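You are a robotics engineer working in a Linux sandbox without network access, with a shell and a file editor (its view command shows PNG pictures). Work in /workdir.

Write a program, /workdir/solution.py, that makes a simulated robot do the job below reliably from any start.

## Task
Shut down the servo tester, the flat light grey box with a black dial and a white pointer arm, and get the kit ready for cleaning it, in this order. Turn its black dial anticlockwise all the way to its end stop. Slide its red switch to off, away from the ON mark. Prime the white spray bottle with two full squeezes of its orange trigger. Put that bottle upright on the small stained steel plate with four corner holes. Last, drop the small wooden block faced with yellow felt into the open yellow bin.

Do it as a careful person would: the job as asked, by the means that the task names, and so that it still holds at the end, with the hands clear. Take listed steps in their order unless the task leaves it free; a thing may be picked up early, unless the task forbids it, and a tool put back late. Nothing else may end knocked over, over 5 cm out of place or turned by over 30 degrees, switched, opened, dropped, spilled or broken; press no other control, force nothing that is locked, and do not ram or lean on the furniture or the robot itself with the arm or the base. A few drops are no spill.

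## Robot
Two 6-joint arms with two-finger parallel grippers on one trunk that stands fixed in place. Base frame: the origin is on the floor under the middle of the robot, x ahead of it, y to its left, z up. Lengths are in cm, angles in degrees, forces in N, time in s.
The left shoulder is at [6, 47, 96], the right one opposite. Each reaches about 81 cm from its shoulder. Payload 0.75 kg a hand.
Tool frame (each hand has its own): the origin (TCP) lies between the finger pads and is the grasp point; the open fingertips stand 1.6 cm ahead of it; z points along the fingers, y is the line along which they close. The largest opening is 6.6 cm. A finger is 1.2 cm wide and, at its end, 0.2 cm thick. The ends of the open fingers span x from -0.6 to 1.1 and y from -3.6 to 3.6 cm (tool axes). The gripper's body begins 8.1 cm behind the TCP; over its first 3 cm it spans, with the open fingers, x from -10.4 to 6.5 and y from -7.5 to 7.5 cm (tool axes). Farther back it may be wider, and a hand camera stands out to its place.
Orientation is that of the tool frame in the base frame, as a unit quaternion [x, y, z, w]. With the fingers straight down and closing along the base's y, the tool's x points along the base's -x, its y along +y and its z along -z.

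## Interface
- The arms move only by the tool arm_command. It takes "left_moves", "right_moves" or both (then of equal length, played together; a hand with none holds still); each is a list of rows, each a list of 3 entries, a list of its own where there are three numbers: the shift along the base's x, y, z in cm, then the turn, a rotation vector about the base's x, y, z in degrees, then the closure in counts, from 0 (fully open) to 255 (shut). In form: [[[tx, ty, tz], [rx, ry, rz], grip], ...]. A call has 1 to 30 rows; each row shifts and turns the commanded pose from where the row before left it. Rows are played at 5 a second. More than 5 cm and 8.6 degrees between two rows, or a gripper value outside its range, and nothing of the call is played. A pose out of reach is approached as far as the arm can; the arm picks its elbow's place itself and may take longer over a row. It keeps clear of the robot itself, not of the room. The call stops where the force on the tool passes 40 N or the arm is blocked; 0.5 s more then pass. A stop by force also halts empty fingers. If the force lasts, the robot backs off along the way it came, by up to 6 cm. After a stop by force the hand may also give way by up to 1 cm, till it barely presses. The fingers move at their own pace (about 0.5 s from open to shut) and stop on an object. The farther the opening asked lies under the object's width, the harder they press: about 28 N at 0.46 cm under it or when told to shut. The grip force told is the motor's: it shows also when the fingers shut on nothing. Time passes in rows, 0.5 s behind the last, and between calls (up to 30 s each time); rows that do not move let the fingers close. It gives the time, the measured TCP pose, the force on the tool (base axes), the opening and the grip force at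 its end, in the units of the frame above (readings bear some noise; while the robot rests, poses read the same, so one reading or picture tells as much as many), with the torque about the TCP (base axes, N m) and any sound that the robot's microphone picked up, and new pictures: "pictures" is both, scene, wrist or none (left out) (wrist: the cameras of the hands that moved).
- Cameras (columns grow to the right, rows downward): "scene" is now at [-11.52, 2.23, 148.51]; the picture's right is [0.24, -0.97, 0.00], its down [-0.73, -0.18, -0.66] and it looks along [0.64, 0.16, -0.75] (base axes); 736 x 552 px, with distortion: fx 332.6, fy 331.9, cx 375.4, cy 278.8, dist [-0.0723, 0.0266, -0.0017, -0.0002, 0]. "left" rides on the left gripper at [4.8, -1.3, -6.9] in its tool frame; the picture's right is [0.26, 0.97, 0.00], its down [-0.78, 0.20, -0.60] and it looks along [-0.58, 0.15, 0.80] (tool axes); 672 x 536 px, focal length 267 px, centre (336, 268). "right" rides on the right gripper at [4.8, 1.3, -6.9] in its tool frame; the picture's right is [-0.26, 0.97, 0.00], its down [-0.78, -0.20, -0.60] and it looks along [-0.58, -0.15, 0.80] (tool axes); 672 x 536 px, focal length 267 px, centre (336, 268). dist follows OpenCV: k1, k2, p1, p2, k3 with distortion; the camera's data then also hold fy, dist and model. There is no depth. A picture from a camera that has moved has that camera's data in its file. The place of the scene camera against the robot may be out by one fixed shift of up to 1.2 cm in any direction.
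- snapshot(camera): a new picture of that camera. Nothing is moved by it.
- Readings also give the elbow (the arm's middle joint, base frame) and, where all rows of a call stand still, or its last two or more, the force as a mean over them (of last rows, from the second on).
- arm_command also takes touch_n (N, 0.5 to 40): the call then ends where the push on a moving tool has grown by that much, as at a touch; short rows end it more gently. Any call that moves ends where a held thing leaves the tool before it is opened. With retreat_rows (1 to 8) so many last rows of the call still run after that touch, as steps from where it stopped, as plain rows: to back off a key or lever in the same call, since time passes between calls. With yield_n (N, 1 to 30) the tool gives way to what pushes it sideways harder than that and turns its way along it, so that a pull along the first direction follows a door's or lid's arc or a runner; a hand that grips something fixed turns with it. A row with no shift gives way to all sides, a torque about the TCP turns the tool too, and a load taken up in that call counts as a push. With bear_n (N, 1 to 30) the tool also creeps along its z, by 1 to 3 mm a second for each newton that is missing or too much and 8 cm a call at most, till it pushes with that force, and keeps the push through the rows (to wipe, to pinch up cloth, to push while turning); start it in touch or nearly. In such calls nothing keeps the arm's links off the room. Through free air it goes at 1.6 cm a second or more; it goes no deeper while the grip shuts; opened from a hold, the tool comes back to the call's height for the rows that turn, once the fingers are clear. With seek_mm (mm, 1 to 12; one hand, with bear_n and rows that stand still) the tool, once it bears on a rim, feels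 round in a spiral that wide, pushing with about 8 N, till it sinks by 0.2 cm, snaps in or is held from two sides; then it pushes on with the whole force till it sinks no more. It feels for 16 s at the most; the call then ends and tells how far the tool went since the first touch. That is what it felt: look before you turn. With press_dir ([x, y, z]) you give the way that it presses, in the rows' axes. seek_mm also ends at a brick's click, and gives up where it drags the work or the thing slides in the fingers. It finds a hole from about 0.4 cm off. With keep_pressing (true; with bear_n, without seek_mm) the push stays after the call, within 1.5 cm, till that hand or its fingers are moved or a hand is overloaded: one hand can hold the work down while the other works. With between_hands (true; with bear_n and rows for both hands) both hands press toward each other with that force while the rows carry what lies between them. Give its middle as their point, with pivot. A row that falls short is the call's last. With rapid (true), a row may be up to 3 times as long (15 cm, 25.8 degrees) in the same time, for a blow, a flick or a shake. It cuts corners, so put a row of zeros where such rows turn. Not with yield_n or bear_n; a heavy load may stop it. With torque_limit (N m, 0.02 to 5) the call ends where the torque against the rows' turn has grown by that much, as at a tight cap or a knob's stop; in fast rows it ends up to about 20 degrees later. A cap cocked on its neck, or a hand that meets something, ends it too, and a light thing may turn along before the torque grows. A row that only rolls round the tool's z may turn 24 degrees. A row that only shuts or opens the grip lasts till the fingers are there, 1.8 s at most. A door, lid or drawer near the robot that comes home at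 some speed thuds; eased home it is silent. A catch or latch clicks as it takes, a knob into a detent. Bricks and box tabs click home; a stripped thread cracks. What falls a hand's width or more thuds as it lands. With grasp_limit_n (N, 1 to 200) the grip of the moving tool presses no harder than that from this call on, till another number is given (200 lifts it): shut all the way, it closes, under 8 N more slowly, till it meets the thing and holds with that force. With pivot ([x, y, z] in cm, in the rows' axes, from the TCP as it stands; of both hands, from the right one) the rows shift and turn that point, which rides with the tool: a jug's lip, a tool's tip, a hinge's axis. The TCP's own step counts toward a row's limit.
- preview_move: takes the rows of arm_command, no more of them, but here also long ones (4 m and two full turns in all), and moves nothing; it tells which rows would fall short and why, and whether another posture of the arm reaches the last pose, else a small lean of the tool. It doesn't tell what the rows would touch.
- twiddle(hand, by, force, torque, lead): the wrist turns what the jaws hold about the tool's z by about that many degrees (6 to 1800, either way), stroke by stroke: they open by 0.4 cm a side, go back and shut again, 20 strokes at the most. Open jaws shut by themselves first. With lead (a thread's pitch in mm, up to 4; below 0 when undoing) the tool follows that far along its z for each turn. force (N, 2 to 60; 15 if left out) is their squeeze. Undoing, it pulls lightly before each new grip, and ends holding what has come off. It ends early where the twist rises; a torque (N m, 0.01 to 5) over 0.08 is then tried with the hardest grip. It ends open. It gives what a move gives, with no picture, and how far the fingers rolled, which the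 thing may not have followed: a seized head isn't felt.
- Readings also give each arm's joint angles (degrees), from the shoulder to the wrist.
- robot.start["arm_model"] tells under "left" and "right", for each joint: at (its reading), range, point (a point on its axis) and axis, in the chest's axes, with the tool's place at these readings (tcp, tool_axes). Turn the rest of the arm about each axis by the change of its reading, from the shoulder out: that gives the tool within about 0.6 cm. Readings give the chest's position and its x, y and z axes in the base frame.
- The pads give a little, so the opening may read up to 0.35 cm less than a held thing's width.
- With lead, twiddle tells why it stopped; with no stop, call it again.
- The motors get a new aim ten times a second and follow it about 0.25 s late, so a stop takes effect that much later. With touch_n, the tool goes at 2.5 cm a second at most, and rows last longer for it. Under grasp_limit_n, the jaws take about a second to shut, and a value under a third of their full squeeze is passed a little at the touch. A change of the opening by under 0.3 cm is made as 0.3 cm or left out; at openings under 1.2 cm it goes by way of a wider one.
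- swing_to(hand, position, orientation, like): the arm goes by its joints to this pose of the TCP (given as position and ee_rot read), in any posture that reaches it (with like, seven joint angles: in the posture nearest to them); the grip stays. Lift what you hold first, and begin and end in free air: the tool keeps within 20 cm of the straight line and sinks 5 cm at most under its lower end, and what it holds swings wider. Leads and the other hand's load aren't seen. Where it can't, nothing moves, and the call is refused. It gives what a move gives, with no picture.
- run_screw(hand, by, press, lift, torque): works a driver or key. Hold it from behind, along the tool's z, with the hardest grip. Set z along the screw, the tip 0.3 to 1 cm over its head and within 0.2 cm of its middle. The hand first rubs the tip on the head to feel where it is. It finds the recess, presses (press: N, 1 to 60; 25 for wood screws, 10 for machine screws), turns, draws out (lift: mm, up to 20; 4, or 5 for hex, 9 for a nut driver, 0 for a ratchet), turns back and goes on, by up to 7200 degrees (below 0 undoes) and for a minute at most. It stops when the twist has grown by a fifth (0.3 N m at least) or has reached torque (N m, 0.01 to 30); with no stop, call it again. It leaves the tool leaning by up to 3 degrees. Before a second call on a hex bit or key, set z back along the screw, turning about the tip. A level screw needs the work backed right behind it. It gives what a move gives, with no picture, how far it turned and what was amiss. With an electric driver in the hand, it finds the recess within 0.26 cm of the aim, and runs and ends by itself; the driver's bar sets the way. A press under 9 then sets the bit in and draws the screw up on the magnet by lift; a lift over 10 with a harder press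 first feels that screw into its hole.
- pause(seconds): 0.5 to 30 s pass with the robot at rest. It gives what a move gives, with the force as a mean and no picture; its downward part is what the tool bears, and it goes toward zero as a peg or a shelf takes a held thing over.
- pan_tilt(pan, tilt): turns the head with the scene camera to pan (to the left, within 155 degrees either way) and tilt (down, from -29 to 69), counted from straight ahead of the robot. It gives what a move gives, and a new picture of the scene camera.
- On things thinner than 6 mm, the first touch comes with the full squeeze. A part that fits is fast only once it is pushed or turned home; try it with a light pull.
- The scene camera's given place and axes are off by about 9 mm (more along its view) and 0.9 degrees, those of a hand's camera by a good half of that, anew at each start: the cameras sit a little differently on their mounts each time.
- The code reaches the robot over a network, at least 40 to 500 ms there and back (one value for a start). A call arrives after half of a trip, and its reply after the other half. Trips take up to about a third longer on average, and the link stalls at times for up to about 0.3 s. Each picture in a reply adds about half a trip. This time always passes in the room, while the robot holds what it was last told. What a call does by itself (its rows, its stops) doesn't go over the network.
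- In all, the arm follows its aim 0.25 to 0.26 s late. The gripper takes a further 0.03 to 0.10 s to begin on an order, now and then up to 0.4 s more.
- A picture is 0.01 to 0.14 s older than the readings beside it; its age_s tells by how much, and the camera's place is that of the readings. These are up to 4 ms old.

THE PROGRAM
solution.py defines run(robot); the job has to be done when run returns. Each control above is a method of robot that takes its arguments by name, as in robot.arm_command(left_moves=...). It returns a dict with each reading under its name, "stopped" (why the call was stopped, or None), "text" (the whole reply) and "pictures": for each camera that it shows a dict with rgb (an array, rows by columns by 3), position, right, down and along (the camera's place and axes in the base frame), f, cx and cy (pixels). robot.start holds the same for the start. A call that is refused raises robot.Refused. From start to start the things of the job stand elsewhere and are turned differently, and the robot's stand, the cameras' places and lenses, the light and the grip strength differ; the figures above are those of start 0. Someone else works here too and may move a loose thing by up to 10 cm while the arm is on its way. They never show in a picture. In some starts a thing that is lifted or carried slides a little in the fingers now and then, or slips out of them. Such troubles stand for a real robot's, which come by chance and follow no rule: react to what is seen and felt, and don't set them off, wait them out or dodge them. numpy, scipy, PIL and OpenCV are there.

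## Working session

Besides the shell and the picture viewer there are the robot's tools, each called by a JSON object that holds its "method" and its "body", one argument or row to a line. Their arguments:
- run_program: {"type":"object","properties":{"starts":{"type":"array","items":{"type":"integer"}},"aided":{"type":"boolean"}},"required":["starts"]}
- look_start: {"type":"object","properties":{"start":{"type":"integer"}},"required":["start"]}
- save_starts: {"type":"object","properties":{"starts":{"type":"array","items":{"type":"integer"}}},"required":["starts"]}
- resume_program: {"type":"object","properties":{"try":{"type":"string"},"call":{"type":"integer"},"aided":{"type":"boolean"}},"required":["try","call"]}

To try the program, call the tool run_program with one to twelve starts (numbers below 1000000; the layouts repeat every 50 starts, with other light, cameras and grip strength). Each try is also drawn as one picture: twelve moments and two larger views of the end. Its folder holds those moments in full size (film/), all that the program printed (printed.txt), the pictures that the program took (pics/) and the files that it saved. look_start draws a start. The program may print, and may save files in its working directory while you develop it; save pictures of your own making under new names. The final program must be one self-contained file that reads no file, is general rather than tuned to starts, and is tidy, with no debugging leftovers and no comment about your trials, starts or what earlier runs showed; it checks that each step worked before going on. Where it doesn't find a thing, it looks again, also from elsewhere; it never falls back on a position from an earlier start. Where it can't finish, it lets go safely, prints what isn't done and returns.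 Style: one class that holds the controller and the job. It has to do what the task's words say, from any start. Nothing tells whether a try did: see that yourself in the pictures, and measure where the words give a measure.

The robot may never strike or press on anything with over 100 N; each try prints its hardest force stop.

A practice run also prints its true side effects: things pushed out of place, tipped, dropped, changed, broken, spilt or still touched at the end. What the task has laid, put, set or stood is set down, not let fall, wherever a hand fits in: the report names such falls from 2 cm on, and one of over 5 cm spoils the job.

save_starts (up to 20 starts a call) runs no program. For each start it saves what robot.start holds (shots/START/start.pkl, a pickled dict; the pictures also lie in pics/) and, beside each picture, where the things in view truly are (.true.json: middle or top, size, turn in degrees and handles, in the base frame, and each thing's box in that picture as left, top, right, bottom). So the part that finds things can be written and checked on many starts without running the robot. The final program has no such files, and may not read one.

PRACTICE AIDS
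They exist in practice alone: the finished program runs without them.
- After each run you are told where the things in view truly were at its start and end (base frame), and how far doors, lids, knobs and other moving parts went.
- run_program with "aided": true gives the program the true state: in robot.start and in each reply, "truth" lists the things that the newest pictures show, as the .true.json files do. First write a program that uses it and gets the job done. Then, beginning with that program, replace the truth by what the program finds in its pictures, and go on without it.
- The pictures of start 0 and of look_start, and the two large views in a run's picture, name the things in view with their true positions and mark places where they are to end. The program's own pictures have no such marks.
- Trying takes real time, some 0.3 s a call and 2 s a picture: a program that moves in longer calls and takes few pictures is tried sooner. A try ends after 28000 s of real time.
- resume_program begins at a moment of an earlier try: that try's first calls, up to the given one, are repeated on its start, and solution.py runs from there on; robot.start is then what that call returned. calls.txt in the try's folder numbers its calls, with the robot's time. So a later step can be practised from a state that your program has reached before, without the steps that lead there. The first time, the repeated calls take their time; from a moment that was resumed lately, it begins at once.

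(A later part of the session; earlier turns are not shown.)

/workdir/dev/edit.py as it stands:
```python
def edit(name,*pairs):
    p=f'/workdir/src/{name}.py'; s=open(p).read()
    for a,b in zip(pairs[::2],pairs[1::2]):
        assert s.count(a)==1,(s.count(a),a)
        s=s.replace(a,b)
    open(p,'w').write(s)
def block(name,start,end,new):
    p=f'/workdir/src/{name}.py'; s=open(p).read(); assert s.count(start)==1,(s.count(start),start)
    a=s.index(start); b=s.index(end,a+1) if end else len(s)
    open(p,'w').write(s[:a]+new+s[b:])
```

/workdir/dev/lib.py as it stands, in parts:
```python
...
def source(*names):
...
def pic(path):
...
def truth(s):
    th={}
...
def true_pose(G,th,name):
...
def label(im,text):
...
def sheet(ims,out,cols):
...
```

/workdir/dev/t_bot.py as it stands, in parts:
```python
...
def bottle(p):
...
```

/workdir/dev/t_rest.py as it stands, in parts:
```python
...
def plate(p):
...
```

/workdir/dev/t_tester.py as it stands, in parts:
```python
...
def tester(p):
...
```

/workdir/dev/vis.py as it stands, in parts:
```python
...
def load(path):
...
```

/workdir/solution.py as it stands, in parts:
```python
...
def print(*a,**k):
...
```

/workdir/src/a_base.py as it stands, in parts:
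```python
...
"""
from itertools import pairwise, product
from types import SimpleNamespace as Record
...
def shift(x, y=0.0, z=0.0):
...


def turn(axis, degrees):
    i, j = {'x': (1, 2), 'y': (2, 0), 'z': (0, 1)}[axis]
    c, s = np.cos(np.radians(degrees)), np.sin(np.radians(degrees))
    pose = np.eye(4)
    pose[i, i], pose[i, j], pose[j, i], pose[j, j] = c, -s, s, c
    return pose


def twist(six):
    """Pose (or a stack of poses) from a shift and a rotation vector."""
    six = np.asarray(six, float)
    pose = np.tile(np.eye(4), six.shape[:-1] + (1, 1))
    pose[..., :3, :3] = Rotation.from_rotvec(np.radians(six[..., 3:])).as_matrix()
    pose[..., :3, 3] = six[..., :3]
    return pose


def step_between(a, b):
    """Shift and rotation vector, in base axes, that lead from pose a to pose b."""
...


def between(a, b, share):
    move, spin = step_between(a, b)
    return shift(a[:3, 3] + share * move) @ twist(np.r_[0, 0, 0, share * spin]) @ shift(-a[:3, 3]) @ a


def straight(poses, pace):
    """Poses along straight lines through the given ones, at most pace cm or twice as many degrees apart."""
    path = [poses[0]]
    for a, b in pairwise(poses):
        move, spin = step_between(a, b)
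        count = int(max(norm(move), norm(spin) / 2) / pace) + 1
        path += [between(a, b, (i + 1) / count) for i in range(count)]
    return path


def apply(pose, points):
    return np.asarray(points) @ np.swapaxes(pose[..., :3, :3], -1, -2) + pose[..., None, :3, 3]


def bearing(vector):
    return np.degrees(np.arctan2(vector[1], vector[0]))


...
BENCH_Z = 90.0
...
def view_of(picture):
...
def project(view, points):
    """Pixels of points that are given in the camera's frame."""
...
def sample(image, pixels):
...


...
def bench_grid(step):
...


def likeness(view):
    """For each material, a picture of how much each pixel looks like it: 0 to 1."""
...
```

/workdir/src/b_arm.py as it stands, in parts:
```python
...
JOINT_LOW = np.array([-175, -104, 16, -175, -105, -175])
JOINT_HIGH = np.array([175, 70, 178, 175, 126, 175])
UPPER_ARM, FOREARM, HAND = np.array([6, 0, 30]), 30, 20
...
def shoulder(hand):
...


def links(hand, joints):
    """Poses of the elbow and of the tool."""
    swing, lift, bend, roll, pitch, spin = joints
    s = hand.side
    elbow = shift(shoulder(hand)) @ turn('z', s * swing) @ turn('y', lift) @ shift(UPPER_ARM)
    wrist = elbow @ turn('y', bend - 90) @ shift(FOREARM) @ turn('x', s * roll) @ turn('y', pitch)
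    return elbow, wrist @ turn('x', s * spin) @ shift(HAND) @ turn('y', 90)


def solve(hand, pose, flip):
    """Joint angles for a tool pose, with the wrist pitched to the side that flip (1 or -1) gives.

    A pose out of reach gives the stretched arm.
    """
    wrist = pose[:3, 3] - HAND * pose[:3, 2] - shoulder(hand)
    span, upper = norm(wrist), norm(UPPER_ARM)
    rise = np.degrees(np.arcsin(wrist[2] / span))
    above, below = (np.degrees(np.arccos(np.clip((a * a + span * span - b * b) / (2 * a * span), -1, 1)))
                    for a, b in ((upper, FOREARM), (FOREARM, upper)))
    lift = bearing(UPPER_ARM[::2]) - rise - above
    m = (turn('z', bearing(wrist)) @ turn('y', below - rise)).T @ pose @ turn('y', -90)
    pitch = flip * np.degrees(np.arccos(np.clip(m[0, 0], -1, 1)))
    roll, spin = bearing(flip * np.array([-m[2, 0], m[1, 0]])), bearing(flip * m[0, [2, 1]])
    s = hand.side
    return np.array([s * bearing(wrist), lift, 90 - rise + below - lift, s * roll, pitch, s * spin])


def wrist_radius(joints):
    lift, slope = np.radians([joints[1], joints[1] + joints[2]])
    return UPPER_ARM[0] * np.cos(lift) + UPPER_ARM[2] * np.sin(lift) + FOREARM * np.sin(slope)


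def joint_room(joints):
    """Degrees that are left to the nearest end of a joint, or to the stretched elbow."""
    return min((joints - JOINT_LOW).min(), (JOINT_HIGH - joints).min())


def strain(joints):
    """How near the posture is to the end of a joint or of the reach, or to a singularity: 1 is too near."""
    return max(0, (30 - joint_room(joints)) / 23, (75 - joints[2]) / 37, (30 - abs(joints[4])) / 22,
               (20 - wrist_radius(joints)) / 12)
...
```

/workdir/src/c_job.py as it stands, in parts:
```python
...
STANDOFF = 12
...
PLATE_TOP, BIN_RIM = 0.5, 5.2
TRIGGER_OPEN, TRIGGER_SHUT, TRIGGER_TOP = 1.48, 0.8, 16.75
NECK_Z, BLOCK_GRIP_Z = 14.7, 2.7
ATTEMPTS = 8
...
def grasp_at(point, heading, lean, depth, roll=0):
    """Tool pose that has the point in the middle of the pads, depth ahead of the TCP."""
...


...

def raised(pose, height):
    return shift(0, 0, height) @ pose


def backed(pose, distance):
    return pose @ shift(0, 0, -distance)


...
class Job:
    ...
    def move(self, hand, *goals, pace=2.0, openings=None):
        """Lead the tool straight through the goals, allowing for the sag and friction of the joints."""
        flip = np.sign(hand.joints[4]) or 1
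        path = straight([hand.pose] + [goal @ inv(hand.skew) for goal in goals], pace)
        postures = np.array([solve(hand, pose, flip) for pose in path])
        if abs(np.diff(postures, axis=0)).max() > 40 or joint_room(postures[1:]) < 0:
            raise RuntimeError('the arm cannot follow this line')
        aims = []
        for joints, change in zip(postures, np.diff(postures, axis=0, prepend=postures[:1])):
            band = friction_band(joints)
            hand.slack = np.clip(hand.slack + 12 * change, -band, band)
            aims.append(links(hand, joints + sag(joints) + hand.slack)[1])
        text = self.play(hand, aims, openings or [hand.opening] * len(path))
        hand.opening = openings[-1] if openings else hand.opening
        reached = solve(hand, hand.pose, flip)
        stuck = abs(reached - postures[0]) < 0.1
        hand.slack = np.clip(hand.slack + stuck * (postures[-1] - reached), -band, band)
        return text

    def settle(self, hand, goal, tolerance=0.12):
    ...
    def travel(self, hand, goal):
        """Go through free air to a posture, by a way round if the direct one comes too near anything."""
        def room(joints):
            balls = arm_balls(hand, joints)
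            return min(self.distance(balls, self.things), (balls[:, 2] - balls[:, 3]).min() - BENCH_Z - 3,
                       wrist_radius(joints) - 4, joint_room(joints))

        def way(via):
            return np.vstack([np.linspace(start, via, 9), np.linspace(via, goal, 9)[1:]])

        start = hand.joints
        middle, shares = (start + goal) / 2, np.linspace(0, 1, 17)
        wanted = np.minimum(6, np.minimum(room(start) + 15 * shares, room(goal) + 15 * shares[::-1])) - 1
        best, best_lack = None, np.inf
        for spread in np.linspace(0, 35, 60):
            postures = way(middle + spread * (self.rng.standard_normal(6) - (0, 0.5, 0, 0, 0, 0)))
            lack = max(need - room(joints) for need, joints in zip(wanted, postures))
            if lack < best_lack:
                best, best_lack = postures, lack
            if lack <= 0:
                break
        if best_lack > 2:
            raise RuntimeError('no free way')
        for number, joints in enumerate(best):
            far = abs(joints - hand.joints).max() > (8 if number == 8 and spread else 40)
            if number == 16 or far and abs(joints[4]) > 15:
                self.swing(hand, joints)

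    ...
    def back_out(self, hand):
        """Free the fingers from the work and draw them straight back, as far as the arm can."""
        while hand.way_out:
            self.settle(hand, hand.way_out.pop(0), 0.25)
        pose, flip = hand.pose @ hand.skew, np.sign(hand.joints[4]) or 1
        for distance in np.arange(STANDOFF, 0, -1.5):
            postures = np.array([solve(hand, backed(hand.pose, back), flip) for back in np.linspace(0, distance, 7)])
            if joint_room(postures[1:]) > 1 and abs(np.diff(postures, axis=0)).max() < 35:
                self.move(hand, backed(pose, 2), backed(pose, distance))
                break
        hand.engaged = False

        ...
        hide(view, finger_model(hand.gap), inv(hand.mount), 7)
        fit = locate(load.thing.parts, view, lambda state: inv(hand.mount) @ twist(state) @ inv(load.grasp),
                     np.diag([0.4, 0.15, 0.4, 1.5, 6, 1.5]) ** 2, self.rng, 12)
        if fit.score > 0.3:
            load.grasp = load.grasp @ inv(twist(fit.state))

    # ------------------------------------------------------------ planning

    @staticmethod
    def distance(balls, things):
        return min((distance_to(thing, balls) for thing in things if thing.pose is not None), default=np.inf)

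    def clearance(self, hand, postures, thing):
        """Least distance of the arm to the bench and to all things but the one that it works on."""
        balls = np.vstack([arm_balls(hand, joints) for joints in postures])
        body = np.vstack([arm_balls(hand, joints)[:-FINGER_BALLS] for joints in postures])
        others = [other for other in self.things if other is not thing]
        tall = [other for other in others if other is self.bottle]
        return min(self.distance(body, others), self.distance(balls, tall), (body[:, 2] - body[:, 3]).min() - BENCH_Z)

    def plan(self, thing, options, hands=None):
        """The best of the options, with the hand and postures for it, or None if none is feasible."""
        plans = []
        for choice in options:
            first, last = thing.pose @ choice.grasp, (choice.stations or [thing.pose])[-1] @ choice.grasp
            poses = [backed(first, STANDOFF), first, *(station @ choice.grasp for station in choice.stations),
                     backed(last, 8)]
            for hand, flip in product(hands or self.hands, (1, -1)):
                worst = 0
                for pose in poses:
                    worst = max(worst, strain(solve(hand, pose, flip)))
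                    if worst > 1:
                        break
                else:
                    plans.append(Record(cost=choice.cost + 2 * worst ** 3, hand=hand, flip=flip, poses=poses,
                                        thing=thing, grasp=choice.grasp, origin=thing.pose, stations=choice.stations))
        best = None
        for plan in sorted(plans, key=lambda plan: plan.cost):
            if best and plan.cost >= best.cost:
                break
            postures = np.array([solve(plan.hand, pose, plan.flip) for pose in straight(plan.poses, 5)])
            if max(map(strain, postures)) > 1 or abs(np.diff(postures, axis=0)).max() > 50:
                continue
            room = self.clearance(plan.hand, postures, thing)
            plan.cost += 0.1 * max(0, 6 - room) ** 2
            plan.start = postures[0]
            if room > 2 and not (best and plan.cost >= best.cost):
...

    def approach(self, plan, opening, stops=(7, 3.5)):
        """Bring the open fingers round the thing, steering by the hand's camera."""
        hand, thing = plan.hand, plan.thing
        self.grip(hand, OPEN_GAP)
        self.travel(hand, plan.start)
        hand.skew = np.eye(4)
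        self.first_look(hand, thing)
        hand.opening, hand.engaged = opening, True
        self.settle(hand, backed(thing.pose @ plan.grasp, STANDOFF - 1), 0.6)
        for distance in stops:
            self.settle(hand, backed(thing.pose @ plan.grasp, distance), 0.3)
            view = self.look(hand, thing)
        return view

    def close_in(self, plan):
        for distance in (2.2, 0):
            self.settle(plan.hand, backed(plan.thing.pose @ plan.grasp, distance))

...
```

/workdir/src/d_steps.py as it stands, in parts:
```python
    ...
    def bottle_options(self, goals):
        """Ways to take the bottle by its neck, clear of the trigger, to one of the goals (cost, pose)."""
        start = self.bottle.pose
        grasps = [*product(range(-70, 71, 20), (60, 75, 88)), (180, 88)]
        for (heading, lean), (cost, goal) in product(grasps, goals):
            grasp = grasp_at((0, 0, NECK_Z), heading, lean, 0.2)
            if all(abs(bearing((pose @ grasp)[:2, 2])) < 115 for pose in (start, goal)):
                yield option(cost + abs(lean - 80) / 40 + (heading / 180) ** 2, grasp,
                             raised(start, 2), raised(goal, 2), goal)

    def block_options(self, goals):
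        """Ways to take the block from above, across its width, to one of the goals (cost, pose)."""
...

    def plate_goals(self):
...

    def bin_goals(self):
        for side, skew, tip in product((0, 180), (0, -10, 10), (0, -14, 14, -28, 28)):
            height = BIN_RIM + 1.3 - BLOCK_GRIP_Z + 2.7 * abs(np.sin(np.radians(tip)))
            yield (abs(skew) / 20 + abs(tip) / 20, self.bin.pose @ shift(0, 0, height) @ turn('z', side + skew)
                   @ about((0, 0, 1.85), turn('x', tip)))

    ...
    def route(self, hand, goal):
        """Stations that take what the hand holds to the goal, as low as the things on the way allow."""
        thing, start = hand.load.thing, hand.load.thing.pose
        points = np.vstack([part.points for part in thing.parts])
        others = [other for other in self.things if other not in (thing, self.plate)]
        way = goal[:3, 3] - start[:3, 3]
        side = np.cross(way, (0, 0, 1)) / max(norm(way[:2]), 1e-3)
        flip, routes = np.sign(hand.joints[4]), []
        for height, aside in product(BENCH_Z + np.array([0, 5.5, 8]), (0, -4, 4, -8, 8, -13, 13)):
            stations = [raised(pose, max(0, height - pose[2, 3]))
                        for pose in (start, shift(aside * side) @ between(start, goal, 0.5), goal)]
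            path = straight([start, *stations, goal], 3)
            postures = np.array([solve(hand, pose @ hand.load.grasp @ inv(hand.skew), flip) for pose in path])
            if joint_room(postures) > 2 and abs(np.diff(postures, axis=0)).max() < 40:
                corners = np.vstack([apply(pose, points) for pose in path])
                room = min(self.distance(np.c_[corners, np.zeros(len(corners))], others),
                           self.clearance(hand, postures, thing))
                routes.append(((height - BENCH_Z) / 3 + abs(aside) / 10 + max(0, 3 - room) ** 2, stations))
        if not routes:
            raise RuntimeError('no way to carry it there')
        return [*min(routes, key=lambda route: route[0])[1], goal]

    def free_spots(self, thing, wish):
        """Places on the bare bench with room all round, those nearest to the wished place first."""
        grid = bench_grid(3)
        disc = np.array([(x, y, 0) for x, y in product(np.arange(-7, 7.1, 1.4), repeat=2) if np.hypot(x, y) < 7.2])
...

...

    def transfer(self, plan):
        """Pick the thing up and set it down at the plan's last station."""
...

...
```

View /workdir/runs/016_start5/film.png

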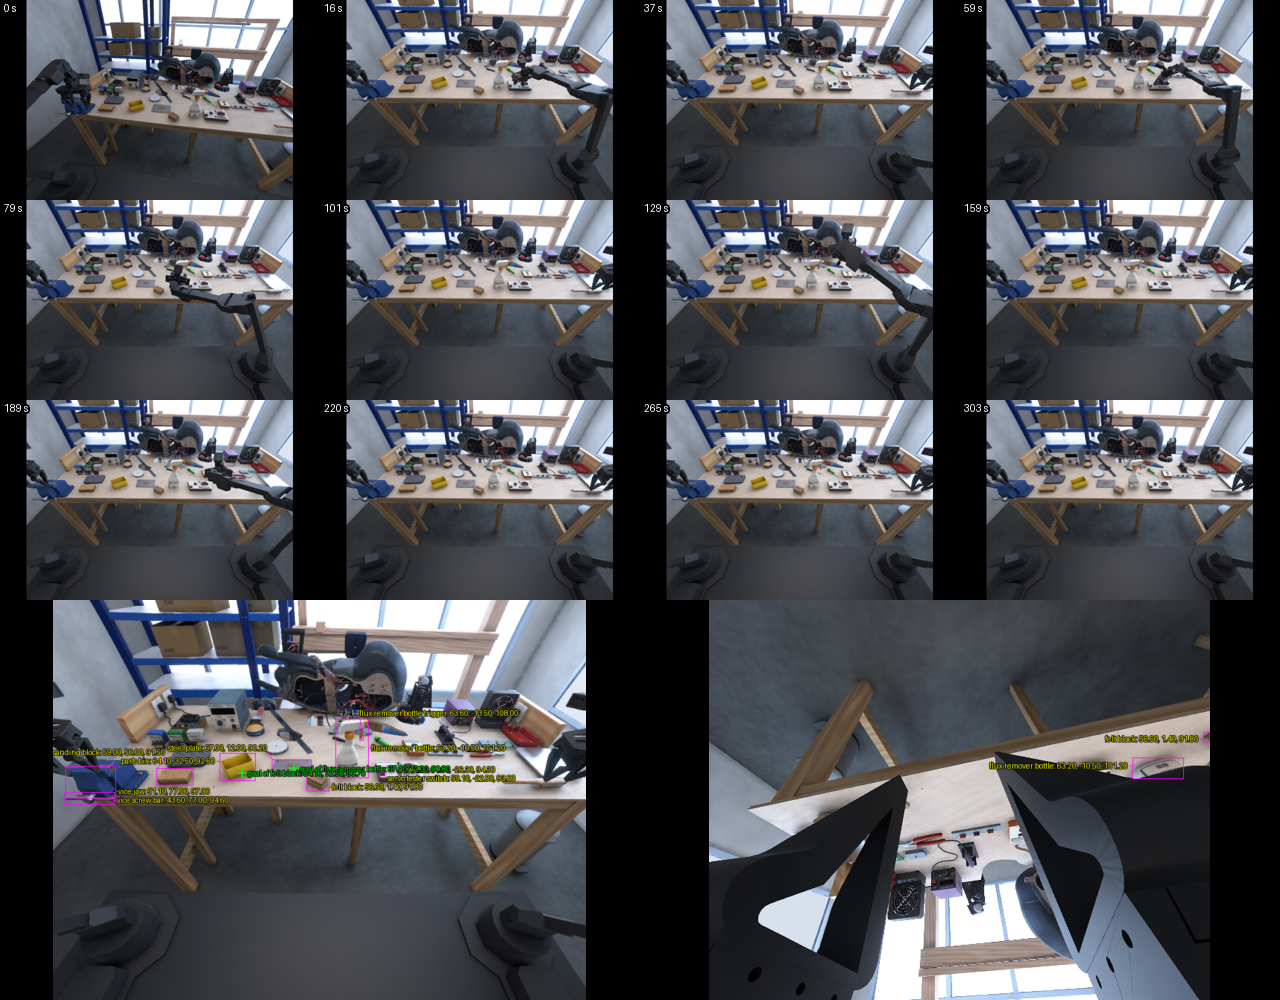

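```bash
cd /workdir; cat > dev/t_bare.py <<'EOF'
import sys; sys.path.insert(0,'/workdir/dev')
from lib import *
exec(source('a_base','b_arm','c_job').split('class Job')[0])
ims=[]
for s in (5,24,2,1):
    f=sorted(glob.glob(f'runs/016_start{s}/pics/*scene.png'))[2]
    v=view_of(pic(f)); m=likeness(v)['bench']
    xs=np.arange(90,15,-.2); ys=np.arange(50,-55,-.2)
    g=np.stack([*np.meshgrid(xs,ys,indexing='ij'),np.full((len(xs),len(ys)),90.)],-1)
    px=project(v,apply(inv(v.pose),g.reshape(-1,3))).reshape(len(xs),len(ys),2)
    rgb=(np.exp(sample(v.log,px))-15).clip(0,255); b=sample(m,px)
    rgb[b<0.1]=rgb[b<0.1]*.6+[0,0,100]
    im=np.ascontiguousarray(rgb[...,::-1].astype('u1'))
    for y in (-47,47):
        cv2.circle(im,(int((50-y)/.2),int((90-6)/.2)),int(76/.2),(0,255,0),1)
    ims.append(label(im,str(s)))
sheet(ims,'m.png',2)
EOF
rm -f m.png; OMP_NUM_THREADS=1 python3 dev/t_bare.py
```

```text
(no output)
```

View /workdir/m.png

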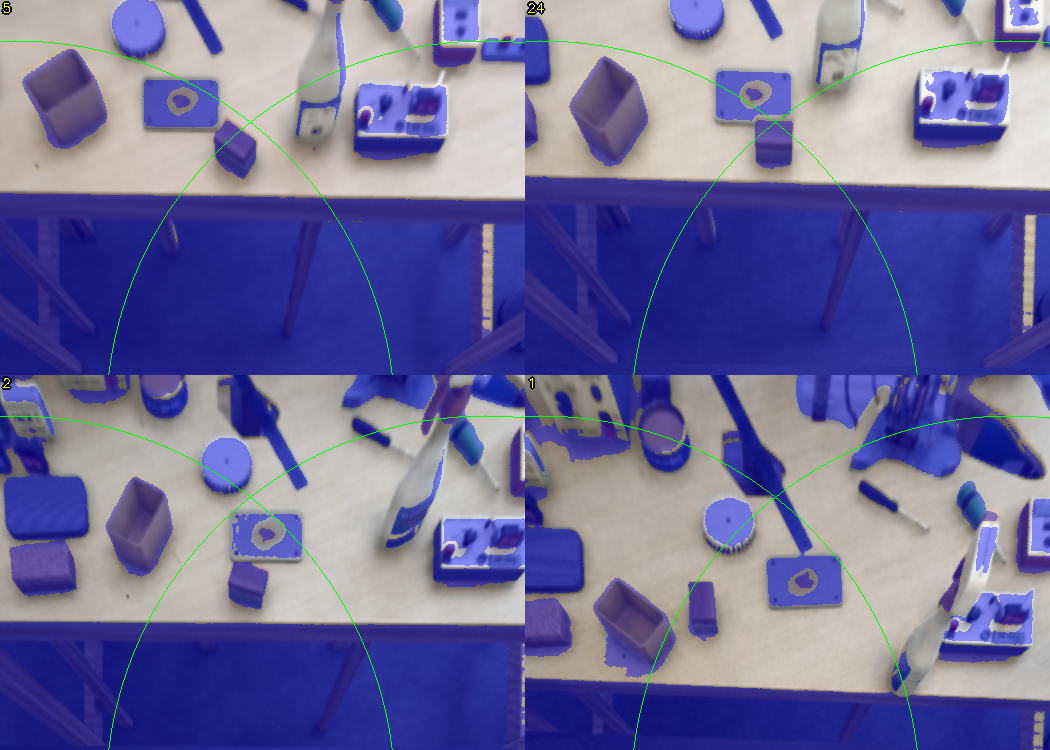

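```bash
cd /workdir; cp -r src src_v1; python3 - <<'EOF'
import sys; sys.path.insert(0,'dev')
from edit import *
block('a_base',"def turn(axis, degrees):","def twist(six):",'''def turn(axis, degrees):
    """Pose (or a stack of poses) turned about an axis."""
    i, j = {'x': (1, 2), 'y': (2, 0), 'z': (0, 1)}[axis]
    c, s = np.cos(np.radians(degrees)), np.sin(np.radians(degrees))
    pose = np.tile(np.eye(4), np.shape(degrees) + (1, 1))
    pose[..., i, i], pose[..., i, j], pose[..., j, i], pose[..., j, j] = c, -s, s, c
    return pose


''')
block('a_base',"def between(a, b, share):","def apply(pose",'''def between(a, b, share):
    """The pose (or poses) at that share of the straight way from a to b."""
    pose = twist(np.multiply.outer(share, np.concatenate(step_between(a, b))))
    pose[..., :3, :3] = pose[..., :3, :3] @ a[:3, :3]
    pose[..., :3, 3] += a[:3, 3]
    return pose


def straight(poses, pace):
    """Poses along straight lines through the given ones, at most pace cm or twice as many degrees apart."""
    path = [poses[0]]
    for a, b in pairwise(poses):
        move, spin = step_between(a, b)
        count = int(max(norm(move), norm(spin) / 2) / pace) + 1
        path.extend(between(a, b, np.arange(1, count + 1) / count))
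    return np.array(path)


''')
edit('a_base',"np.arctan2(vector[1], vector[0])","np.arctan2(vector[..., 1], vector[..., 0])")
block('b_arm',"def links(hand, joints):",None,'''def links(hand, joints):
    """Poses of the elbow and of the tool. Like the functions below, it also takes stacks."""
    swing, lift, bend, roll, pitch, spin = np.moveaxis(joints, -1, 0)
    s = hand.side
    elbow = shift(shoulder(hand)) @ turn('z', s * swing) @ turn('y', lift) @ shift(UPPER_ARM)
    wrist = elbow @ turn('y', bend - 90) @ shift(FOREARM) @ turn('x', s * roll) @ turn('y', pitch)
    return elbow, wrist @ turn('x', s * spin) @ shift(HAND) @ turn('y', 90)


def solve(hand, pose, flip):
    """Joint angles for a tool pose, with the wrist pitched to the side that flip (1 or -1) gives.

    A pose out of reach gives the stretched arm.
    """
    wrist = pose[..., :3, 3] - HAND * pose[..., :3, 2] - shoulder(hand)
    span, upper = norm(wrist, axis=-1), norm(UPPER_ARM)
    rise = np.degrees(np.arcsin(wrist[..., 2] / span))
    above, below = (np.degrees(np.arccos(np.clip((a * a + span * span - b * b) / (2 * a * span), -1, 1)))
                    for a, b in ((upper, FOREARM), (FOREARM, upper)))
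    lift = bearing(UPPER_ARM[::2]) - rise - above
    m = turn('y', rise - below) @ turn('z', -bearing(wrist)) @ pose @ turn('y', -90)
    pitch = flip * np.degrees(np.arccos(np.clip(m[..., 0, 0], -1, 1)))
    roll, spin = bearing(flip * m[..., [2, 1], 0] * [-1, 1]), bearing(flip * m[..., 0, [2, 1]])
    s = hand.side
    return np.stack([s * bearing(wrist), lift, 90 - rise + below - lift, s * roll, pitch, s * spin], -1)


def wrist_radius(joints):
    lift, slope = np.radians(joints[..., 1]), np.radians(joints[..., 1] + joints[..., 2])
    return UPPER_ARM[0] * np.cos(lift) + UPPER_ARM[2] * np.sin(lift) + FOREARM * np.sin(slope)


def joint_room(joints):
    """Degrees that are left to the nearest end of a joint, or to the stretched elbow."""
    return np.minimum(joints - JOINT_LOW, JOINT_HIGH - joints).min(-1)


def strain(joints):
    """How near the posture is to the end of a joint or of the reach, or to a singularity: 1 is too near."""
    return np.max([(30 - joint_room(joints)) / 23, (80 - joints[..., 2]) / 37, (30 - abs(joints[..., 4])) / 22,
                   (20 - wrist_radius(joints)) / 12], axis=0).clip(0)


def smooth(postures):
    """Whether the joints can follow this path, with no leap and none at its end."""
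    return abs(np.diff(postures, axis=0)).max() < 40 and joint_room(postures[1:]).min() > 1


def friction_band(joints):
    """How far each joint trails its command while it moves."""
    return np.array([0.17, 0.45 + 0.014 * wrist_radius(joints), 0.42, 0.12, 0.2, 0.15])


def sag(joints):
    """How far each joint's command lies off it to bear the arm's weight."""
    return np.array([0, -0.032 * (wrist_radius(joints) - 7), -0.4, 0, 0, 0])


# Balls (x, y, z, radius) in the tool frame that cover the gripper and, last, its open fingers.
GRIPPER_BALLS = np.array(
    [(x, y, -9.3, 1.9) for x in (-1.1, 1.1) for y in (-5.9, -3, 0, 3, 5.9)]
    + [(4.6, 0, -8.6, 2.3), (-5, 0, -11, 2.8), (-8, 0, -11, 2.8), (0, 0, -14, 4), (0, 0, -19, 4.2)]
    + [(0, side * y, z, r) for side in (-1, 1) for y, z, r in ((5, -5.5, 2.3), (4.4, -2.2, 1.6), (3.5, 0.7, 1))])
FINGER_BALLS = 6


def arm_balls(hand, joints):
    """Balls that cover forearm, gripper and fingers, in this order."""
    elbow, tool = links(hand, joints)
    forearm = np.linspace(elbow[..., :3, 3], tool[..., :3, 3] - HAND * tool[..., :3, 2], 6, endpoint=False, axis=-2)
    centres = np.concatenate([forearm, apply(tool, GRIPPER_BALLS[:, :3])], axis=-2)
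    return np.insert(centres, 3, np.r_[np.full(6, 4), GRIPPER_BALLS[:, 3]], axis=-1)


def distance(balls, things):
    """Least distance between the balls (of each set, if they are stacked) and the things that are known."""
    least = np.full(balls.shape[:-1], np.inf)
    for thing in things:
        if thing.pose is not None:
            local = apply(inv(thing.pose), balls[..., :3])
            for part in thing.parts:
                least = np.minimum(least, (local @ part.planes[:, :3].T + part.planes[:, 3]).max(-1))
    return (least - balls[..., 3]).min(-1)


def height(balls):
    """Least height of the balls above the bench."""
    return (balls[..., 2] - balls[..., 3]).min(-1) - BENCH_Z
''')
edit('c_job',
"""        postures = np.array([solve(hand, pose, flip) for pose in path])
        if abs(np.diff(postures, axis=0)).max() > 40 or joint_room(postures[1:]) < 0:
""","""        postures = solve(hand, path, flip)
        if not smooth(postures):
""",
"""            return min(self.distance(balls, self.things), (balls[:, 2] - balls[:, 3]).min() - BENCH_Z - 3,
                       wrist_radius(joints) - 4, joint_room(joints))
""","""            return np.min([distance(balls, self.things), height(balls) - 3, wrist_radius(joints) - 4,
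                           joint_room(joints)], axis=0)
""",
"np.linspace(0, 35, 60)","np.linspace(0, 40, 300)",
"max(need - room(joints) for need, joints in zip(wanted, postures))","(wanted - room(postures)).max()",
"""        for distance in np.arange(STANDOFF, 0, -1.5):
            postures = np.array([solve(hand, backed(hand.pose, back), flip) for back in np.linspace(0, distance, 7)])
            if joint_room(postures[1:]) > 1 and abs(np.diff(postures, axis=0)).max() < 35:
                self.move(hand, backed(pose, 2), backed(pose, distance))
                break
""","""        for way in np.arange(STANDOFF, 2, -1.5):
            if smooth(solve(hand, straight([hand.pose, backed(hand.pose, way + 0.5)], 2), flip)):
                self.move(hand, backed(pose, 2), backed(pose, way))
                break
""",
"""def raised(pose, height):
    return shift(0, 0, height) @ pose


def backed(pose, distance):
    return pose @ shift(0, 0, -distance)
""","""def raised(pose, way):
    return shift(0, 0, way) @ pose


def backed(pose, way):
    return pose @ shift(0, 0, -way)
""",
"""        for distance in stops:
            self.settle(hand, backed(thing.pose @ plan.grasp, distance), 0.3)""",
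"""        for way in stops:
            self.settle(hand, backed(thing.pose @ plan.grasp, way), 0.3)""",
"""        for distance in (2.2, 0):
            self.settle(plan.hand, backed(plan.thing.pose @ plan.grasp, distance))""",
"""        for way in (2.2, 0):
            self.settle(plan.hand, backed(plan.thing.pose @ plan.grasp, way))""",
"NECK_Z, BLOCK_GRIP_Z = 14.7, 2.7","NECK_Z, BLOCK_GRIP_Z = 15.1, 2.7")
block('c_job',"    @staticmethod\n    def distance","    def approach(",'''    def clearance(self, hand, postures, thing):
        """Least distance of the arm to the bench and to all things but the one that it works on."""
        balls = arm_balls(hand, postures)
        body, fingers = balls[..., :-FINGER_BALLS, :], balls[..., -FINGER_BALLS:, :]
        others = [other for other in self.things if other is not thing]
        tall = [other for other in others if other is self.bottle]
        return np.min([distance(body, others), distance(fingers, tall), height(body)])

    def plan(self, thing, options):
        """The best of the options, with the hand and the first posture for it, or None if none is feasible."""
        options = list(options)
        if not options:
            return None
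        keys = np.array([[thing.pose, *choice.stations] @ choice.grasp for choice in options])
        keys = np.concatenate([backed(keys[:, :1], STANDOFF), keys, backed(keys[:, -1:], 8)], axis=1)
        plans = []
        for hand, flip in product(self.hands, (1, -1)):
            strains = strain(solve(hand, keys, flip)).max(1)
            plans += [Record(cost=choice.cost + 2 * worst ** 3, hand=hand, flip=flip, poses=poses, thing=thing,
                             grasp=choice.grasp, origin=thing.pose, stations=choice.stations)
                      for choice, poses, worst in zip(options, keys, strains) if worst < 1]
        best = None
        for plan in sorted(plans, key=lambda plan: plan.cost):
            if best and plan.cost >= best.cost:
                break
            postures = solve(plan.hand, straight(plan.poses, 4), plan.flip)
            if strain(postures).max() < 1 and smooth(postures):
                room = self.clearance(plan.hand, postures, thing)
                plan.cost, plan.start = plan.cost + 0.1 * max(0, 6 - room) ** 2, postures[0]
                if room > 2 and not (best and plan.cost >= best.cost):
                    best = plan
        return best

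''')
edit('d_steps',
"""            postures = np.array([solve(hand, pose @ hand.load.grasp @ inv(hand.skew), flip) for pose in path])
            if joint_room(postures) > 2 and abs(np.diff(postures, axis=0)).max() < 40:
                corners = np.vstack([apply(pose, points) for pose in path])
                room = min(self.distance(np.c_[corners, np.zeros(len(corners))], others),
                           self.clearance(hand, postures, thing))
                routes.append(((height - BENCH_Z) / 3 + abs(aside) / 10 + max(0, 3 - room) ** 2, stations))
""","""            postures = solve(hand, path @ hand.load.grasp @ inv(hand.skew), flip)
            if smooth(postures):
                corners = np.insert(apply(path, points), 3, 0, axis=-1)
                room = min(distance(corners, others).min(), self.clearance(hand, postures, thing))
                cost = (level - BENCH_Z) / 3 + abs(aside) / 10 + max(0, 3 - room) ** 2 + strain(postures).max() ** 6
                routes.append((cost, stations))
""",
"for height, aside in product(","for level, aside in product(",
"max(0, height - pose[2, 3])","max(0, level - pose[2, 3])",
"""            height = BIN_RIM + 1.3""","""            level = BIN_RIM + 1.3""","shift(0, 0, height) @ turn('z', side + skew)","shift(0, 0, level) @ turn('z', side + skew)",
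"grasps = [*product(range(-70, 71, 20), (60, 75, 88)), (180, 88)]","grasps = [*product(range(-90, 91, 15), (60, 75, 88)), *product((170, 180, -170), [88])]")
block('d_steps',"    def free_spots(","    def transfer(",'''    def is_bare(self, points):
        view = self.bench.view
        return sample(self.bench.likeness, project(view, apply(inv(view.pose), points))) > 0.1

    def free_places(self, thing):
        """Poses in which the thing could stand on the bare bench with room round its foot, in random order."""
        corners = np.vstack([part.points for part in thing.parts])
        rim = corners[corners[:, 2] < 1] * (1, 1, 0)
        rim = rim * (1 + 1.8 / norm(rim, axis=1, keepdims=True))
        foot = np.vstack([rim, 0.7 * rim, 0.35 * rim])
        here, others = thing.pose[:3, 3], [other for other in self.things if other is not thing]
        spots = bench_grid(1.5)
        spots = spots[(norm(spots - here, axis=1) < 28) & (self.is_bare(spots) | (norm(spots - here, axis=1) < 3))]
        for _ in range(3000):
            change = self.rng.uniform(-100, 100)
            pose = shift(self.rng.choice(spots)) @ turn('z', bearing(thing.pose[:2, 0]) + change)
            points = apply(pose, foot)
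            if ((self.is_bare(points) | (norm(points - here, axis=1) < 5.5)).mean() > 0.98
                    and distance(np.insert(points, 3, 0.5, axis=1), others) > 0):
                yield pose

    def prepare(self, thing, options, movers):
        """The plan for the options; if there is none, move one of the movers to where there is, and give None."""
        plan = self.plan(thing, options())
        if plan:
            return plan
        for mover in movers:
            start, ways = mover.pose, []
            carry_options = self.bottle_options if mover is self.bottle else self.block_options
            for goal in islice(self.free_places(mover), 400):
                first = self.plan(mover, carry_options([(norm(goal - start) / 30, goal)]))
                mover.pose = goal
                second = first and self.plan(thing, options())
                mover.pose = start
                if second:
                    ways.append((first.cost + second.cost, first))
                if len(ways) == 12:
                    break
            if ways:
                self.transfer(min(ways, key=lambda way: way[0])[1])
                return None
        raise RuntimeError(f'no hand gets at the {thing.name}')

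''')
edit('a_base',"from itertools import pairwise, product","from itertools import islice, pairwise, product")
EOF
cat > dev/t_plan.py <<'EOF'
import sys; sys.path.insert(0,'/workdir/dev')
from lib import *
exec(source('a_base','b_arm','c_job')+'\n'+source('d_steps'))
G=globals()
class Off(Job):
    def __init__(s,n,seed):
        st=pickle.load(open(f'shots/{n}/start.pkl','rb'))
        s.calibrate=lambda *a:None
        super().__init__(Record(start=st)); th=truth(n); s.rng=np.random.default_rng(seed)
        for t in s.things: t.pose=true_pose(G,th,t.name)
        if seed:
            for t in (s.bottle,s.block):
                for _ in range(100):
                    old=t.pose; t.pose=shift(*s.rng.uniform(-7,7,2))@old@turn('z',s.rng.uniform(-20,20))
                    c=np.insert(apply(t.pose,np.vstack([p.points for p in t.parts])),3,0.5,axis=1)
                    if t.pose[0,3]>s.tester.pose[0,3]-9 and distance(c,[o for o in s.things if o is not t])>0: break
                    t.pose=old
        s.out=[]
    def is_bare(s,p):
        t=s.tester.pose[:3,3]
        return (p[...,0]>t[0]-13)&(p[...,0]<t[0]+11)&(p[...,1]>t[1])&(p[...,1]<t[1]+78)
    def transfer(s,plan):
        a=plan.thing.pose[:2,3]; plan.thing.pose=plan.stations[-1]
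        s.out.append('{%s %s %.1f (%.0f,%.0f)>(%.0f,%.0f)}'%(plan.thing.name,plan.hand.name[0],plan.cost,*a,*plan.thing.pose[:2,3]))
    def go(s):
        for name,thing,options,movers in (('dial',s.tester,s.dial_options,[s.bottle]),('sw',s.tester,s.switch_options,[s.bottle]),('trig',s.bottle,s.trigger_options,[s.bottle]),
             ('plate',s.bottle,lambda:s.bottle_options(list(s.plate_goals())),[s.bottle,s.block]),('bin',s.block,lambda:s.block_options(list(s.bin_goals())),[s.block])):
            try:
                p=s.prepare(thing,options,movers) or s.prepare(thing,options,[])
            except RuntimeError as e: s.out.append(name+' FAIL'); continue
            s.out.append('%s %s %.1f'%(name,p.hand.name[0],p.cost))
            if name=='plate': s.bottle.pose=p.stations[-1]
        return ' '.join(s.out)
if __name__=='__main__':
    seed=int(sys.argv[1])
    for n in [int(a) for a in sys.argv[2:]] or range(30):
        t=time.time(); print(n,Off(n,seed*100+n if seed else 0).go(),'%.0fs'%(time.time()-t),flush=True)
EOF
OMP_NUM_THREADS=1 timeout 570 python3 dev/t_plan.py 0
```

```text
0 dial r 0.2 sw r 0.2 trig l 0.1 plate l 0.7 bin l 0.2 0s
1 dial r 1.0 sw r 1.7 trig r 0.3 plate r 0.7 bin l 0.2 0s
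2 dial r 0.8 sw r 0.9 trig r 0.2 plate r 0.5 {block r 2.2 (46,1)>(44,4)} bin l 1.3 6s
3 dial r 0.0 sw r 0.2 trig l 0.1 plate r 0.4 bin l 1.0 0s
4 dial r 0.0 sw r 0.0 trig r 0.3 plate r 0.6 bin l 1.0 0s
5 dial r 2.6 {bottle r 0.8 (62,-14)>(63,-10)} sw r 0.8 trig r 0.5 {bottle r 0.5 (63,-10)>(56,-8)} plate l 1.3 bin FAIL 7s
6 dial r 0.5 sw r 0.3 trig r 0.1 plate l 1.0 bin l 0.8 0s
7 dial r 0.0 sw r 0.0 trig r 0.2 plate r 0.7 bin l 0.6 0s
8 dial r 0.0 sw r 0.0 trig r 0.1 plate r 0.2 bin l 1.2 0s
9 dial r 0.7 sw r 0.5 trig r 0.4 plate l 1.1 bin FAIL 2s
10 dial r 0.8 sw r 0.5 trig l 0.1 plate l 0.6 bin l 1.8 0s
11 dial r 0.0 sw r 0.0 trig r 0.3 plate r 0.8 bin l 2.0 0s
12 dial r 0.7 sw r 1.3 trig r 0.1 plate r 0.2 bin l 1.3 0s
13 dial r 1.8 sw r 1.5 trig l 0.1 plate l 0.7 bin l 2.1 0s
14 dial r 0.0 sw r 0.0 trig r 0.1 plate r 0.7 bin l 1.5 0s
15 dial r 2.0 {bottle r 0.6 (47,-18)>(57,-12)} sw r 0.3 trig r 0.2 plate r 0.8 bin l 2.2 1s
16 dial r 1.7 sw r 1.2 trig r 0.4 {bottle r 0.3 (56,-13)>(51,-11)} plate l 0.6 {block r 2.9 (48,1)>(50,-0)} bin l 3.2 4s
17 dial r 0.7 sw r 0.5 trig l 0.1 plate l 0.6 bin l 0.7 0s
18 dial r 0.7 sw r 0.6 trig r 0.2 plate l 1.2 bin l 2.1 0s
19 dial r 0.5 sw r 0.5 trig l 0.1 plate l 0.6 bin l 0.1 0s
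20 dial r 0.2 sw r 0.7 trig r 0.1 plate l 0.3 bin l 1.0 0s
21 dial r 0.0 sw r 0.0 trig r 0.4 plate r 0.5 bin l 0.4 0s
22 dial r 0.7 sw r 0.5 {bottle r 1.9 (61,-1)>(52,-2)} trig r 0.1 plate l 1.7 bin FAIL 2s
23 dial r 0.8 sw r 0.6 trig r 0.2 {bottle r 1.4 (65,-12)>(56,2)} plate l 1.7 bin l 1.9 3s
24 dial r 0.8 sw r 0.6 trig r 0.3 {bottle r 1.2 (69,-11)>(56,-10)} plate l 1.6 bin FAIL 12s
25 dial r 0.7 sw r 0.5 trig l 0.1 plate l 0.7 bin l 1.1 0s
26 dial r 0.5 sw r 0.6 trig l 0.4 plate l 0.8 bin l 1.0 0s
27 dial r 0.0 sw r 0.0 trig r 0.3 plate r 1.0 bin l 1.4 0s
28 dial r 0.2 sw r 0.2 trig r 0.3 plate r 2.2 bin l 2.4 0s
29 dial r 2.0 sw r 1.5 trig r 0.4 plate r 2.8 bin l 1.5 0s
```

```bash
cd /workdir; cat > dev/t_dbg.py <<'EOF'
import sys; sys.path.insert(0,'/workdir/dev')
from t_plan import *
for n in (5,9,22,24,2,16):
    s=Off(n,0); s.bottle.pose=shift(*s.plate.pose[:2,3],90.5)@turn('z',bearing(s.bottle.pose[:2,0]))
    print(n,*['%s (%.0f,%.0f) y%.0f'%(t.name,*t.pose[:2,3],bearing(t.pose[:2,0])) for t in (s.block,s.bin,s.bottle)])
    for hand in s.hands:
      for side in (0,180):
        row=[]
        for lean in (0,15,30,45,55):
            g=s.block.pose@grasp_at((0,0,2.7),side,lean,.6)
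            best=min(((strain(solve(hand,np.array([backed(g,12),g,raised(g,8)]),f)).max(),f) for f in (1,-1)))
            row.append('%.1f/%.0f'%(best[0],s.clearance(hand,solve(hand,np.array([backed(g,12),g,raised(g,8)]),best[1]),s.block)))
        print('   ',hand.name,side,*row)
EOF
OMP_NUM_THREADS=1 python3 dev/t_dbg.py
```

```text
5 block (57,1) y55 bin (64,32) y-56 bottle (67,12) y-83
    right 0 1.9/7 1.9/7 1.9/6 1.2/4 0.7/2
    right 180 1.9/7 1.9/5 1.9/2 2.2/1 2.5/-1
    left 0 1.9/7 1.9/6 1.9/4 1.9/2 1.9/1
    left 180 1.9/7 1.9/6 1.9/4 1.9/2 1.9/1
9 block (51,21) y96 bin (56,35) y24 bottle (60,14) y-7
    right 0 1.9/5 1.9/4 1.9/3 1.9/2 1.9/1
    right 180 1.9/5 1.9/3 1.9/1 1.9/-0 2.0/-1
    left 0 1.3/1 1.9/-0 1.9/-2 1.9/-2 1.9/-2
    left 180 1.3/1 0.5/1 0.2/1 0.0/-0 0.0/-1
22 block (49,12) y91 bin (54,35) y46 bottle (62,12) y-179
    right 0 1.9/6 1.9/6 1.9/5 1.9/3 1.9/2
    right 180 1.9/6 1.9/4 1.9/2 1.9/0 2.1/-1
    left 0 1.9/-1 1.9/1 1.9/3 1.9/3 2.0/1
    left 180 1.9/-1 1.0/-1 0.5/0 0.1/2 0.0/2
24 block (55,0) y89 bin (59,30) y146 bottle (65,4) y-78
    right 0 1.9/7 1.9/7 1.9/6 1.9/3 1.5/2
    right 180 1.9/7 1.9/5 1.9/3 1.9/1 2.0/-0
    left 0 1.9/6 1.9/5 1.9/3 1.9/1 1.9/-0
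    left 180 1.9/7 1.9/4 1.9/2 1.9/-0 1.6/-0
2 block (46,1) y73 bin (56,21) y-28 bottle (57,-3) y119
    right 0 1.9/3 1.9/2 0.9/2 0.3/3 0.1/2
    right 180 1.9/3 1.9/5 1.9/4 2.2/1 2.4/0
    left 0 1.9/2 1.9/3 1.9/5 1.9/2 1.9/1
    left 180 1.9/2 1.9/1 1.9/-1 0.9/1 0.7/2
16 block (48,1) y-135 bin (60,40) y-133 bottle (63,7) y-20
    right 0 1.9/8 1.9/6 1.9/3 2.3/1 2.6/-0
    right 180 1.9/5 1.9/3 1.0/5 0.3/4 1.0/2
    left 0 1.9/6 1.9/5 1.9/3 1.9/1 1.9/1
    left 180 1.9/5 1.9/5 1.9/5 1.9/3 1.9/1
```

```bash
cd /workdir; cat > dev/exp.py <<'EOF'


def run(robot):
    print(robot.start['text'][:900])
    r = robot.snapshot(camera='scene')
    z = [0, 0, 0]
    for k in range(5):
        r = robot.arm_command(right_moves=[[[0.7, 0.7, 0], z, 255]])
        print(r['stopped'], r['right_position'], r['right_force'], r['right_joint angles'])
EOF
cat src/a_base.py src/b_arm.py src/c_job.py src/d_steps.py dev/hook.py dev/exp.py > solution.py; grep -n STOPPED runs/016_start5/log.txt | cut -c1-60; sed -n '/ \[1[89][0-9]\]/,$p' runs/016_start5/log.txt | grep -B3 -A1 STOPPED | cut -c1-200
```

```text
39:      [75] STOPPED stopped in row 10 (right hand): the fo
333:      [218] STOPPED stopped in row 3 (right hand): the f
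241.6 [210]   look bottle score 0.47 seen 0.86 err(-0.1 -0.2 0.0 y-2 t0) d [-0.04  0.01 -0.01  0.02] skew [ 0.  -0.5 -0.9] mount 0.88
245.5 [214]   closed in, miss [-0.07  0.07  0.02] [-0.3  0.2  0. ]
248.0 [216]   pinch gap 2.52
      [218] STOPPED stopped in row 3 (right hand): the force on the tool passed its limit at 40 N (the readings are from after the stop); the commanded pose is now the measured one
Setback (put the bottle on the plate): stopped in row 3 (right hand): the force on the tool passed its limit at 40 N (the readings are from after the stop); the commanded pose is now the measured one
```

{"method": "resume_program", "body": {
  "try": "016_start5",
  "call": 75,
  "aided": true
}}

```text
start 5: the program ran to its end; ended at 92 s after 6 calls; force stops 1, the hardest at 40 N; side effects: spray is still touched; picture: runs/017_start5/film.png
truly, at the start (base frame, cm): servo dial middle [62.4, -26.1, 94.3], turned to 80.0 degrees (shut 0.0, open 120.0); servo tester switch middle [60.6, -22.6, 93.8], slid to 1.0 (shut 0.0, open 1.0); flux remover bottle trigger middle [62.6, -17.5, 108.0], turned to -0.0 degrees (shut 0.0, open 20.0); flux remover bottle middle [62.2, -14.4, 101.2], turned 97.0 degrees; steel plate middle [67.0, 12.0, 90.2], turned -90.0 degrees; felt block middle [56.6, 1.4, 91.8], turned 55.0 degrees; parts bin middle [64.1, 32.5, 92.6], turned -56.0 degrees; sanding block middle [59.0, 56.0, 91.5], turned -85.0 degrees; vice screw bar middle [43.6, 77.0, 94.6], turned to 0.0 degrees (shut 0.0, open 200.0); vice jaw middle [51.1, 77.0, 97.0], slid to 0.0 (shut 0.0, open 8.0); wire brush middle [56.5, -82.0, 92.0], turned -88.0 degrees
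truly, at the end (base frame, cm): servo dial middle [62.3, -26.2, 94.3], turned to 0.0 degrees (shut 0.0, open 120.0); flux remover bottle trigger middle [70.1, -10.6, 108.1], turned to -0.0 degrees (shut 0.0, open 20.0); flux remover bottle middle [68.5, -8.0, 101.3], turned 118.0 degrees; steel plate middle [67.0, 12.0, 90.2], turned -90.0 degrees; felt block middle [56.6, 1.4, 91.8], turned 55.0 degrees; parts bin middle [64.1, 32.5, 92.6], turned -56.0 degrees; screwdriver middle [85.6, -12.3, 90.6], turned -119.0 degrees; sweep key middle [59.4, -29.4, 93.4], slid to -0.0 (shut 0.0, open 0.2); servo tester middle [62.9, -30.1, 92.7], turned -89.0 degrees; servo horn middle [63.2, -33.8, 95.8], turned to -60.0 degrees (shut -70.0, open 70.0); screwdriver middle [82.3, -29.8, 91.0], turned -145.0 degrees; right board plug middle [98.7, -13.8, 100.1], turned -90.0 degrees; left board plug middle [99.5, -10.5, 100.4], turned -90.0 degrees; drive gear middle [80.5, 20.0, 90.7], turned -90.0 degrees; controller tray middle [99.4, -14.2, 94.9], turned -90.0 degrees; power lead middle [104.2, -13.9, 101.8]
truly, parts that move: servo dial turns from 0 (shut) to 120 (open) degrees: 80 at the start, -0 to 80 on the way, 0 at the end; servo tester switch slides from 0 (shut) to 10 (open) mm: 10 at the start, 9.9 to 10 on the way, 10 at the end; flux remover bottle trigger turns from 0 (shut) to 20 (open) degrees: -0 at the start, -0 to -0 on the way, -0 at the end; vice screw bar turns from 0 (shut) to 200 (open) degrees: 0 at the start, 0 to 0 on the way, 0 at the end; vice jaw slides from 0 (shut) to 80 (open) mm: 0 at the start, 0 to 0 on the way, 0 at the end; servo horn turns from -70 (shut) to 70 (open) degrees: 20 at the start, -60 to 20 on the way, -60 at the end;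 sweep key slides from 0 (shut) to 2 (open) mm: -0 at the start, -0 to -0 on the way, -0 at the end
time: 87.8
left_position: [28.15, 52.04, 118.67]
left_ee_rot: [-0.001, 0.992, -0.001, 0.124]
left_force: [1.3, 0.3, 1.0]
left_torque: [0.02, 0.05, 0.06]
left_finger_gap: 6.6
left_gripper_force: 0.0
left_joint angles: [-16.5, -28.6, 0.0, 93.2, 4.2, 101.8, -15.1]
left_elbow: [-2.8, 44.41, 125.2]
right_position: [64.38, -10.1, 104.96]
right_ee_rot: [-0.034, 0.734, 0.045, 0.677]
right_force: [0.4, -1.6, 0.2]
right_torque: [0.05, 0.04, 0.4]
right_finger_gap: 2.58
right_gripper_force: 32.0
right_joint angles: [41.9, 38.4, 0.0, 69.5, -106.8, 37.2, 115.1]
right_elbow: [23.3, -31.4, 115.8]
right joints allow a turn about the tool's z of: [60.0, -290.0]
chest position: [-0.01, -0.01, 96.0]
chest axes: [[1.0, 0.0, -0.0001], [0.0, 1.0, 0.0], [0.0001, 0.0, 1.0]]
head pan, tilt: [0.0, 45.0]
stops so far: 1, the hardest at 40 N
stopped in row 10 (right hand): the force on the tool passed its limit at 4
None [64.91, -9.74, 105.01] [-19.6, -16.5, -2.9] [42.0, 40.0, 0.0, 66.5, -104.5, 37.3, 112.1]
None [65.66, -9.09, 105.0] [-20.0, -18.4, -1.9] [42.0, 42.3, 0.0, 62.2, -101.8, 37.0, 108.7]
None [66.33, -8.43, 105.0] [-20.9, -17.3, -1.8] [42.0, 44.5, 0.0, 58.2, -99.5, 36.4, 105.8]
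None [67.12, -7.75, 105.04] [-22.5, -18.5, -2.0] [42.0, 47.2, 0.0, 53.0, -96.0, 36.1, 101.4]
None [67.89, -7.06, 105.07] [-20.9, -18.2, -0.8] [42.0, 50.3, 0.0, 47.1, -92.2, 36.0, 96.7]
```

```bash
cd /workdir; cat > dev/exp.py <<'EOF'


def run(robot):
    z = [0, 0, 0]
    hand = Record(side=1)
    def go(step, n, tag):
        r = robot.arm_command(right_moves=[[step, z, 255]] * n)
        print(tag, (r['stopped'] or '')[:20], r['right_position'], r['right_force'], r['right_joint angles'][3])
        return r
    r = go([0, 0, 1.5], 3, 'up')
    home = np.array([59.4, -14.6, 109.5])
    for pace in (0.5, 1, 1.5, 2.5, 4):
        d = home - r['right_position']
        n = int(norm(d) / 1.0) + 1
        r = go((d / n).tolist(), n, 'back')
        r = go([0.743 * pace, 0.669 * pace, 0], int(round(12.4 / pace)), 'out %.1f' % pace)
EOF
cat src/a_base.py src/b_arm.py src/c_job.py src/d_steps.py dev/hook.py dev/exp.py > solution.py
```

```text
(no output)
```

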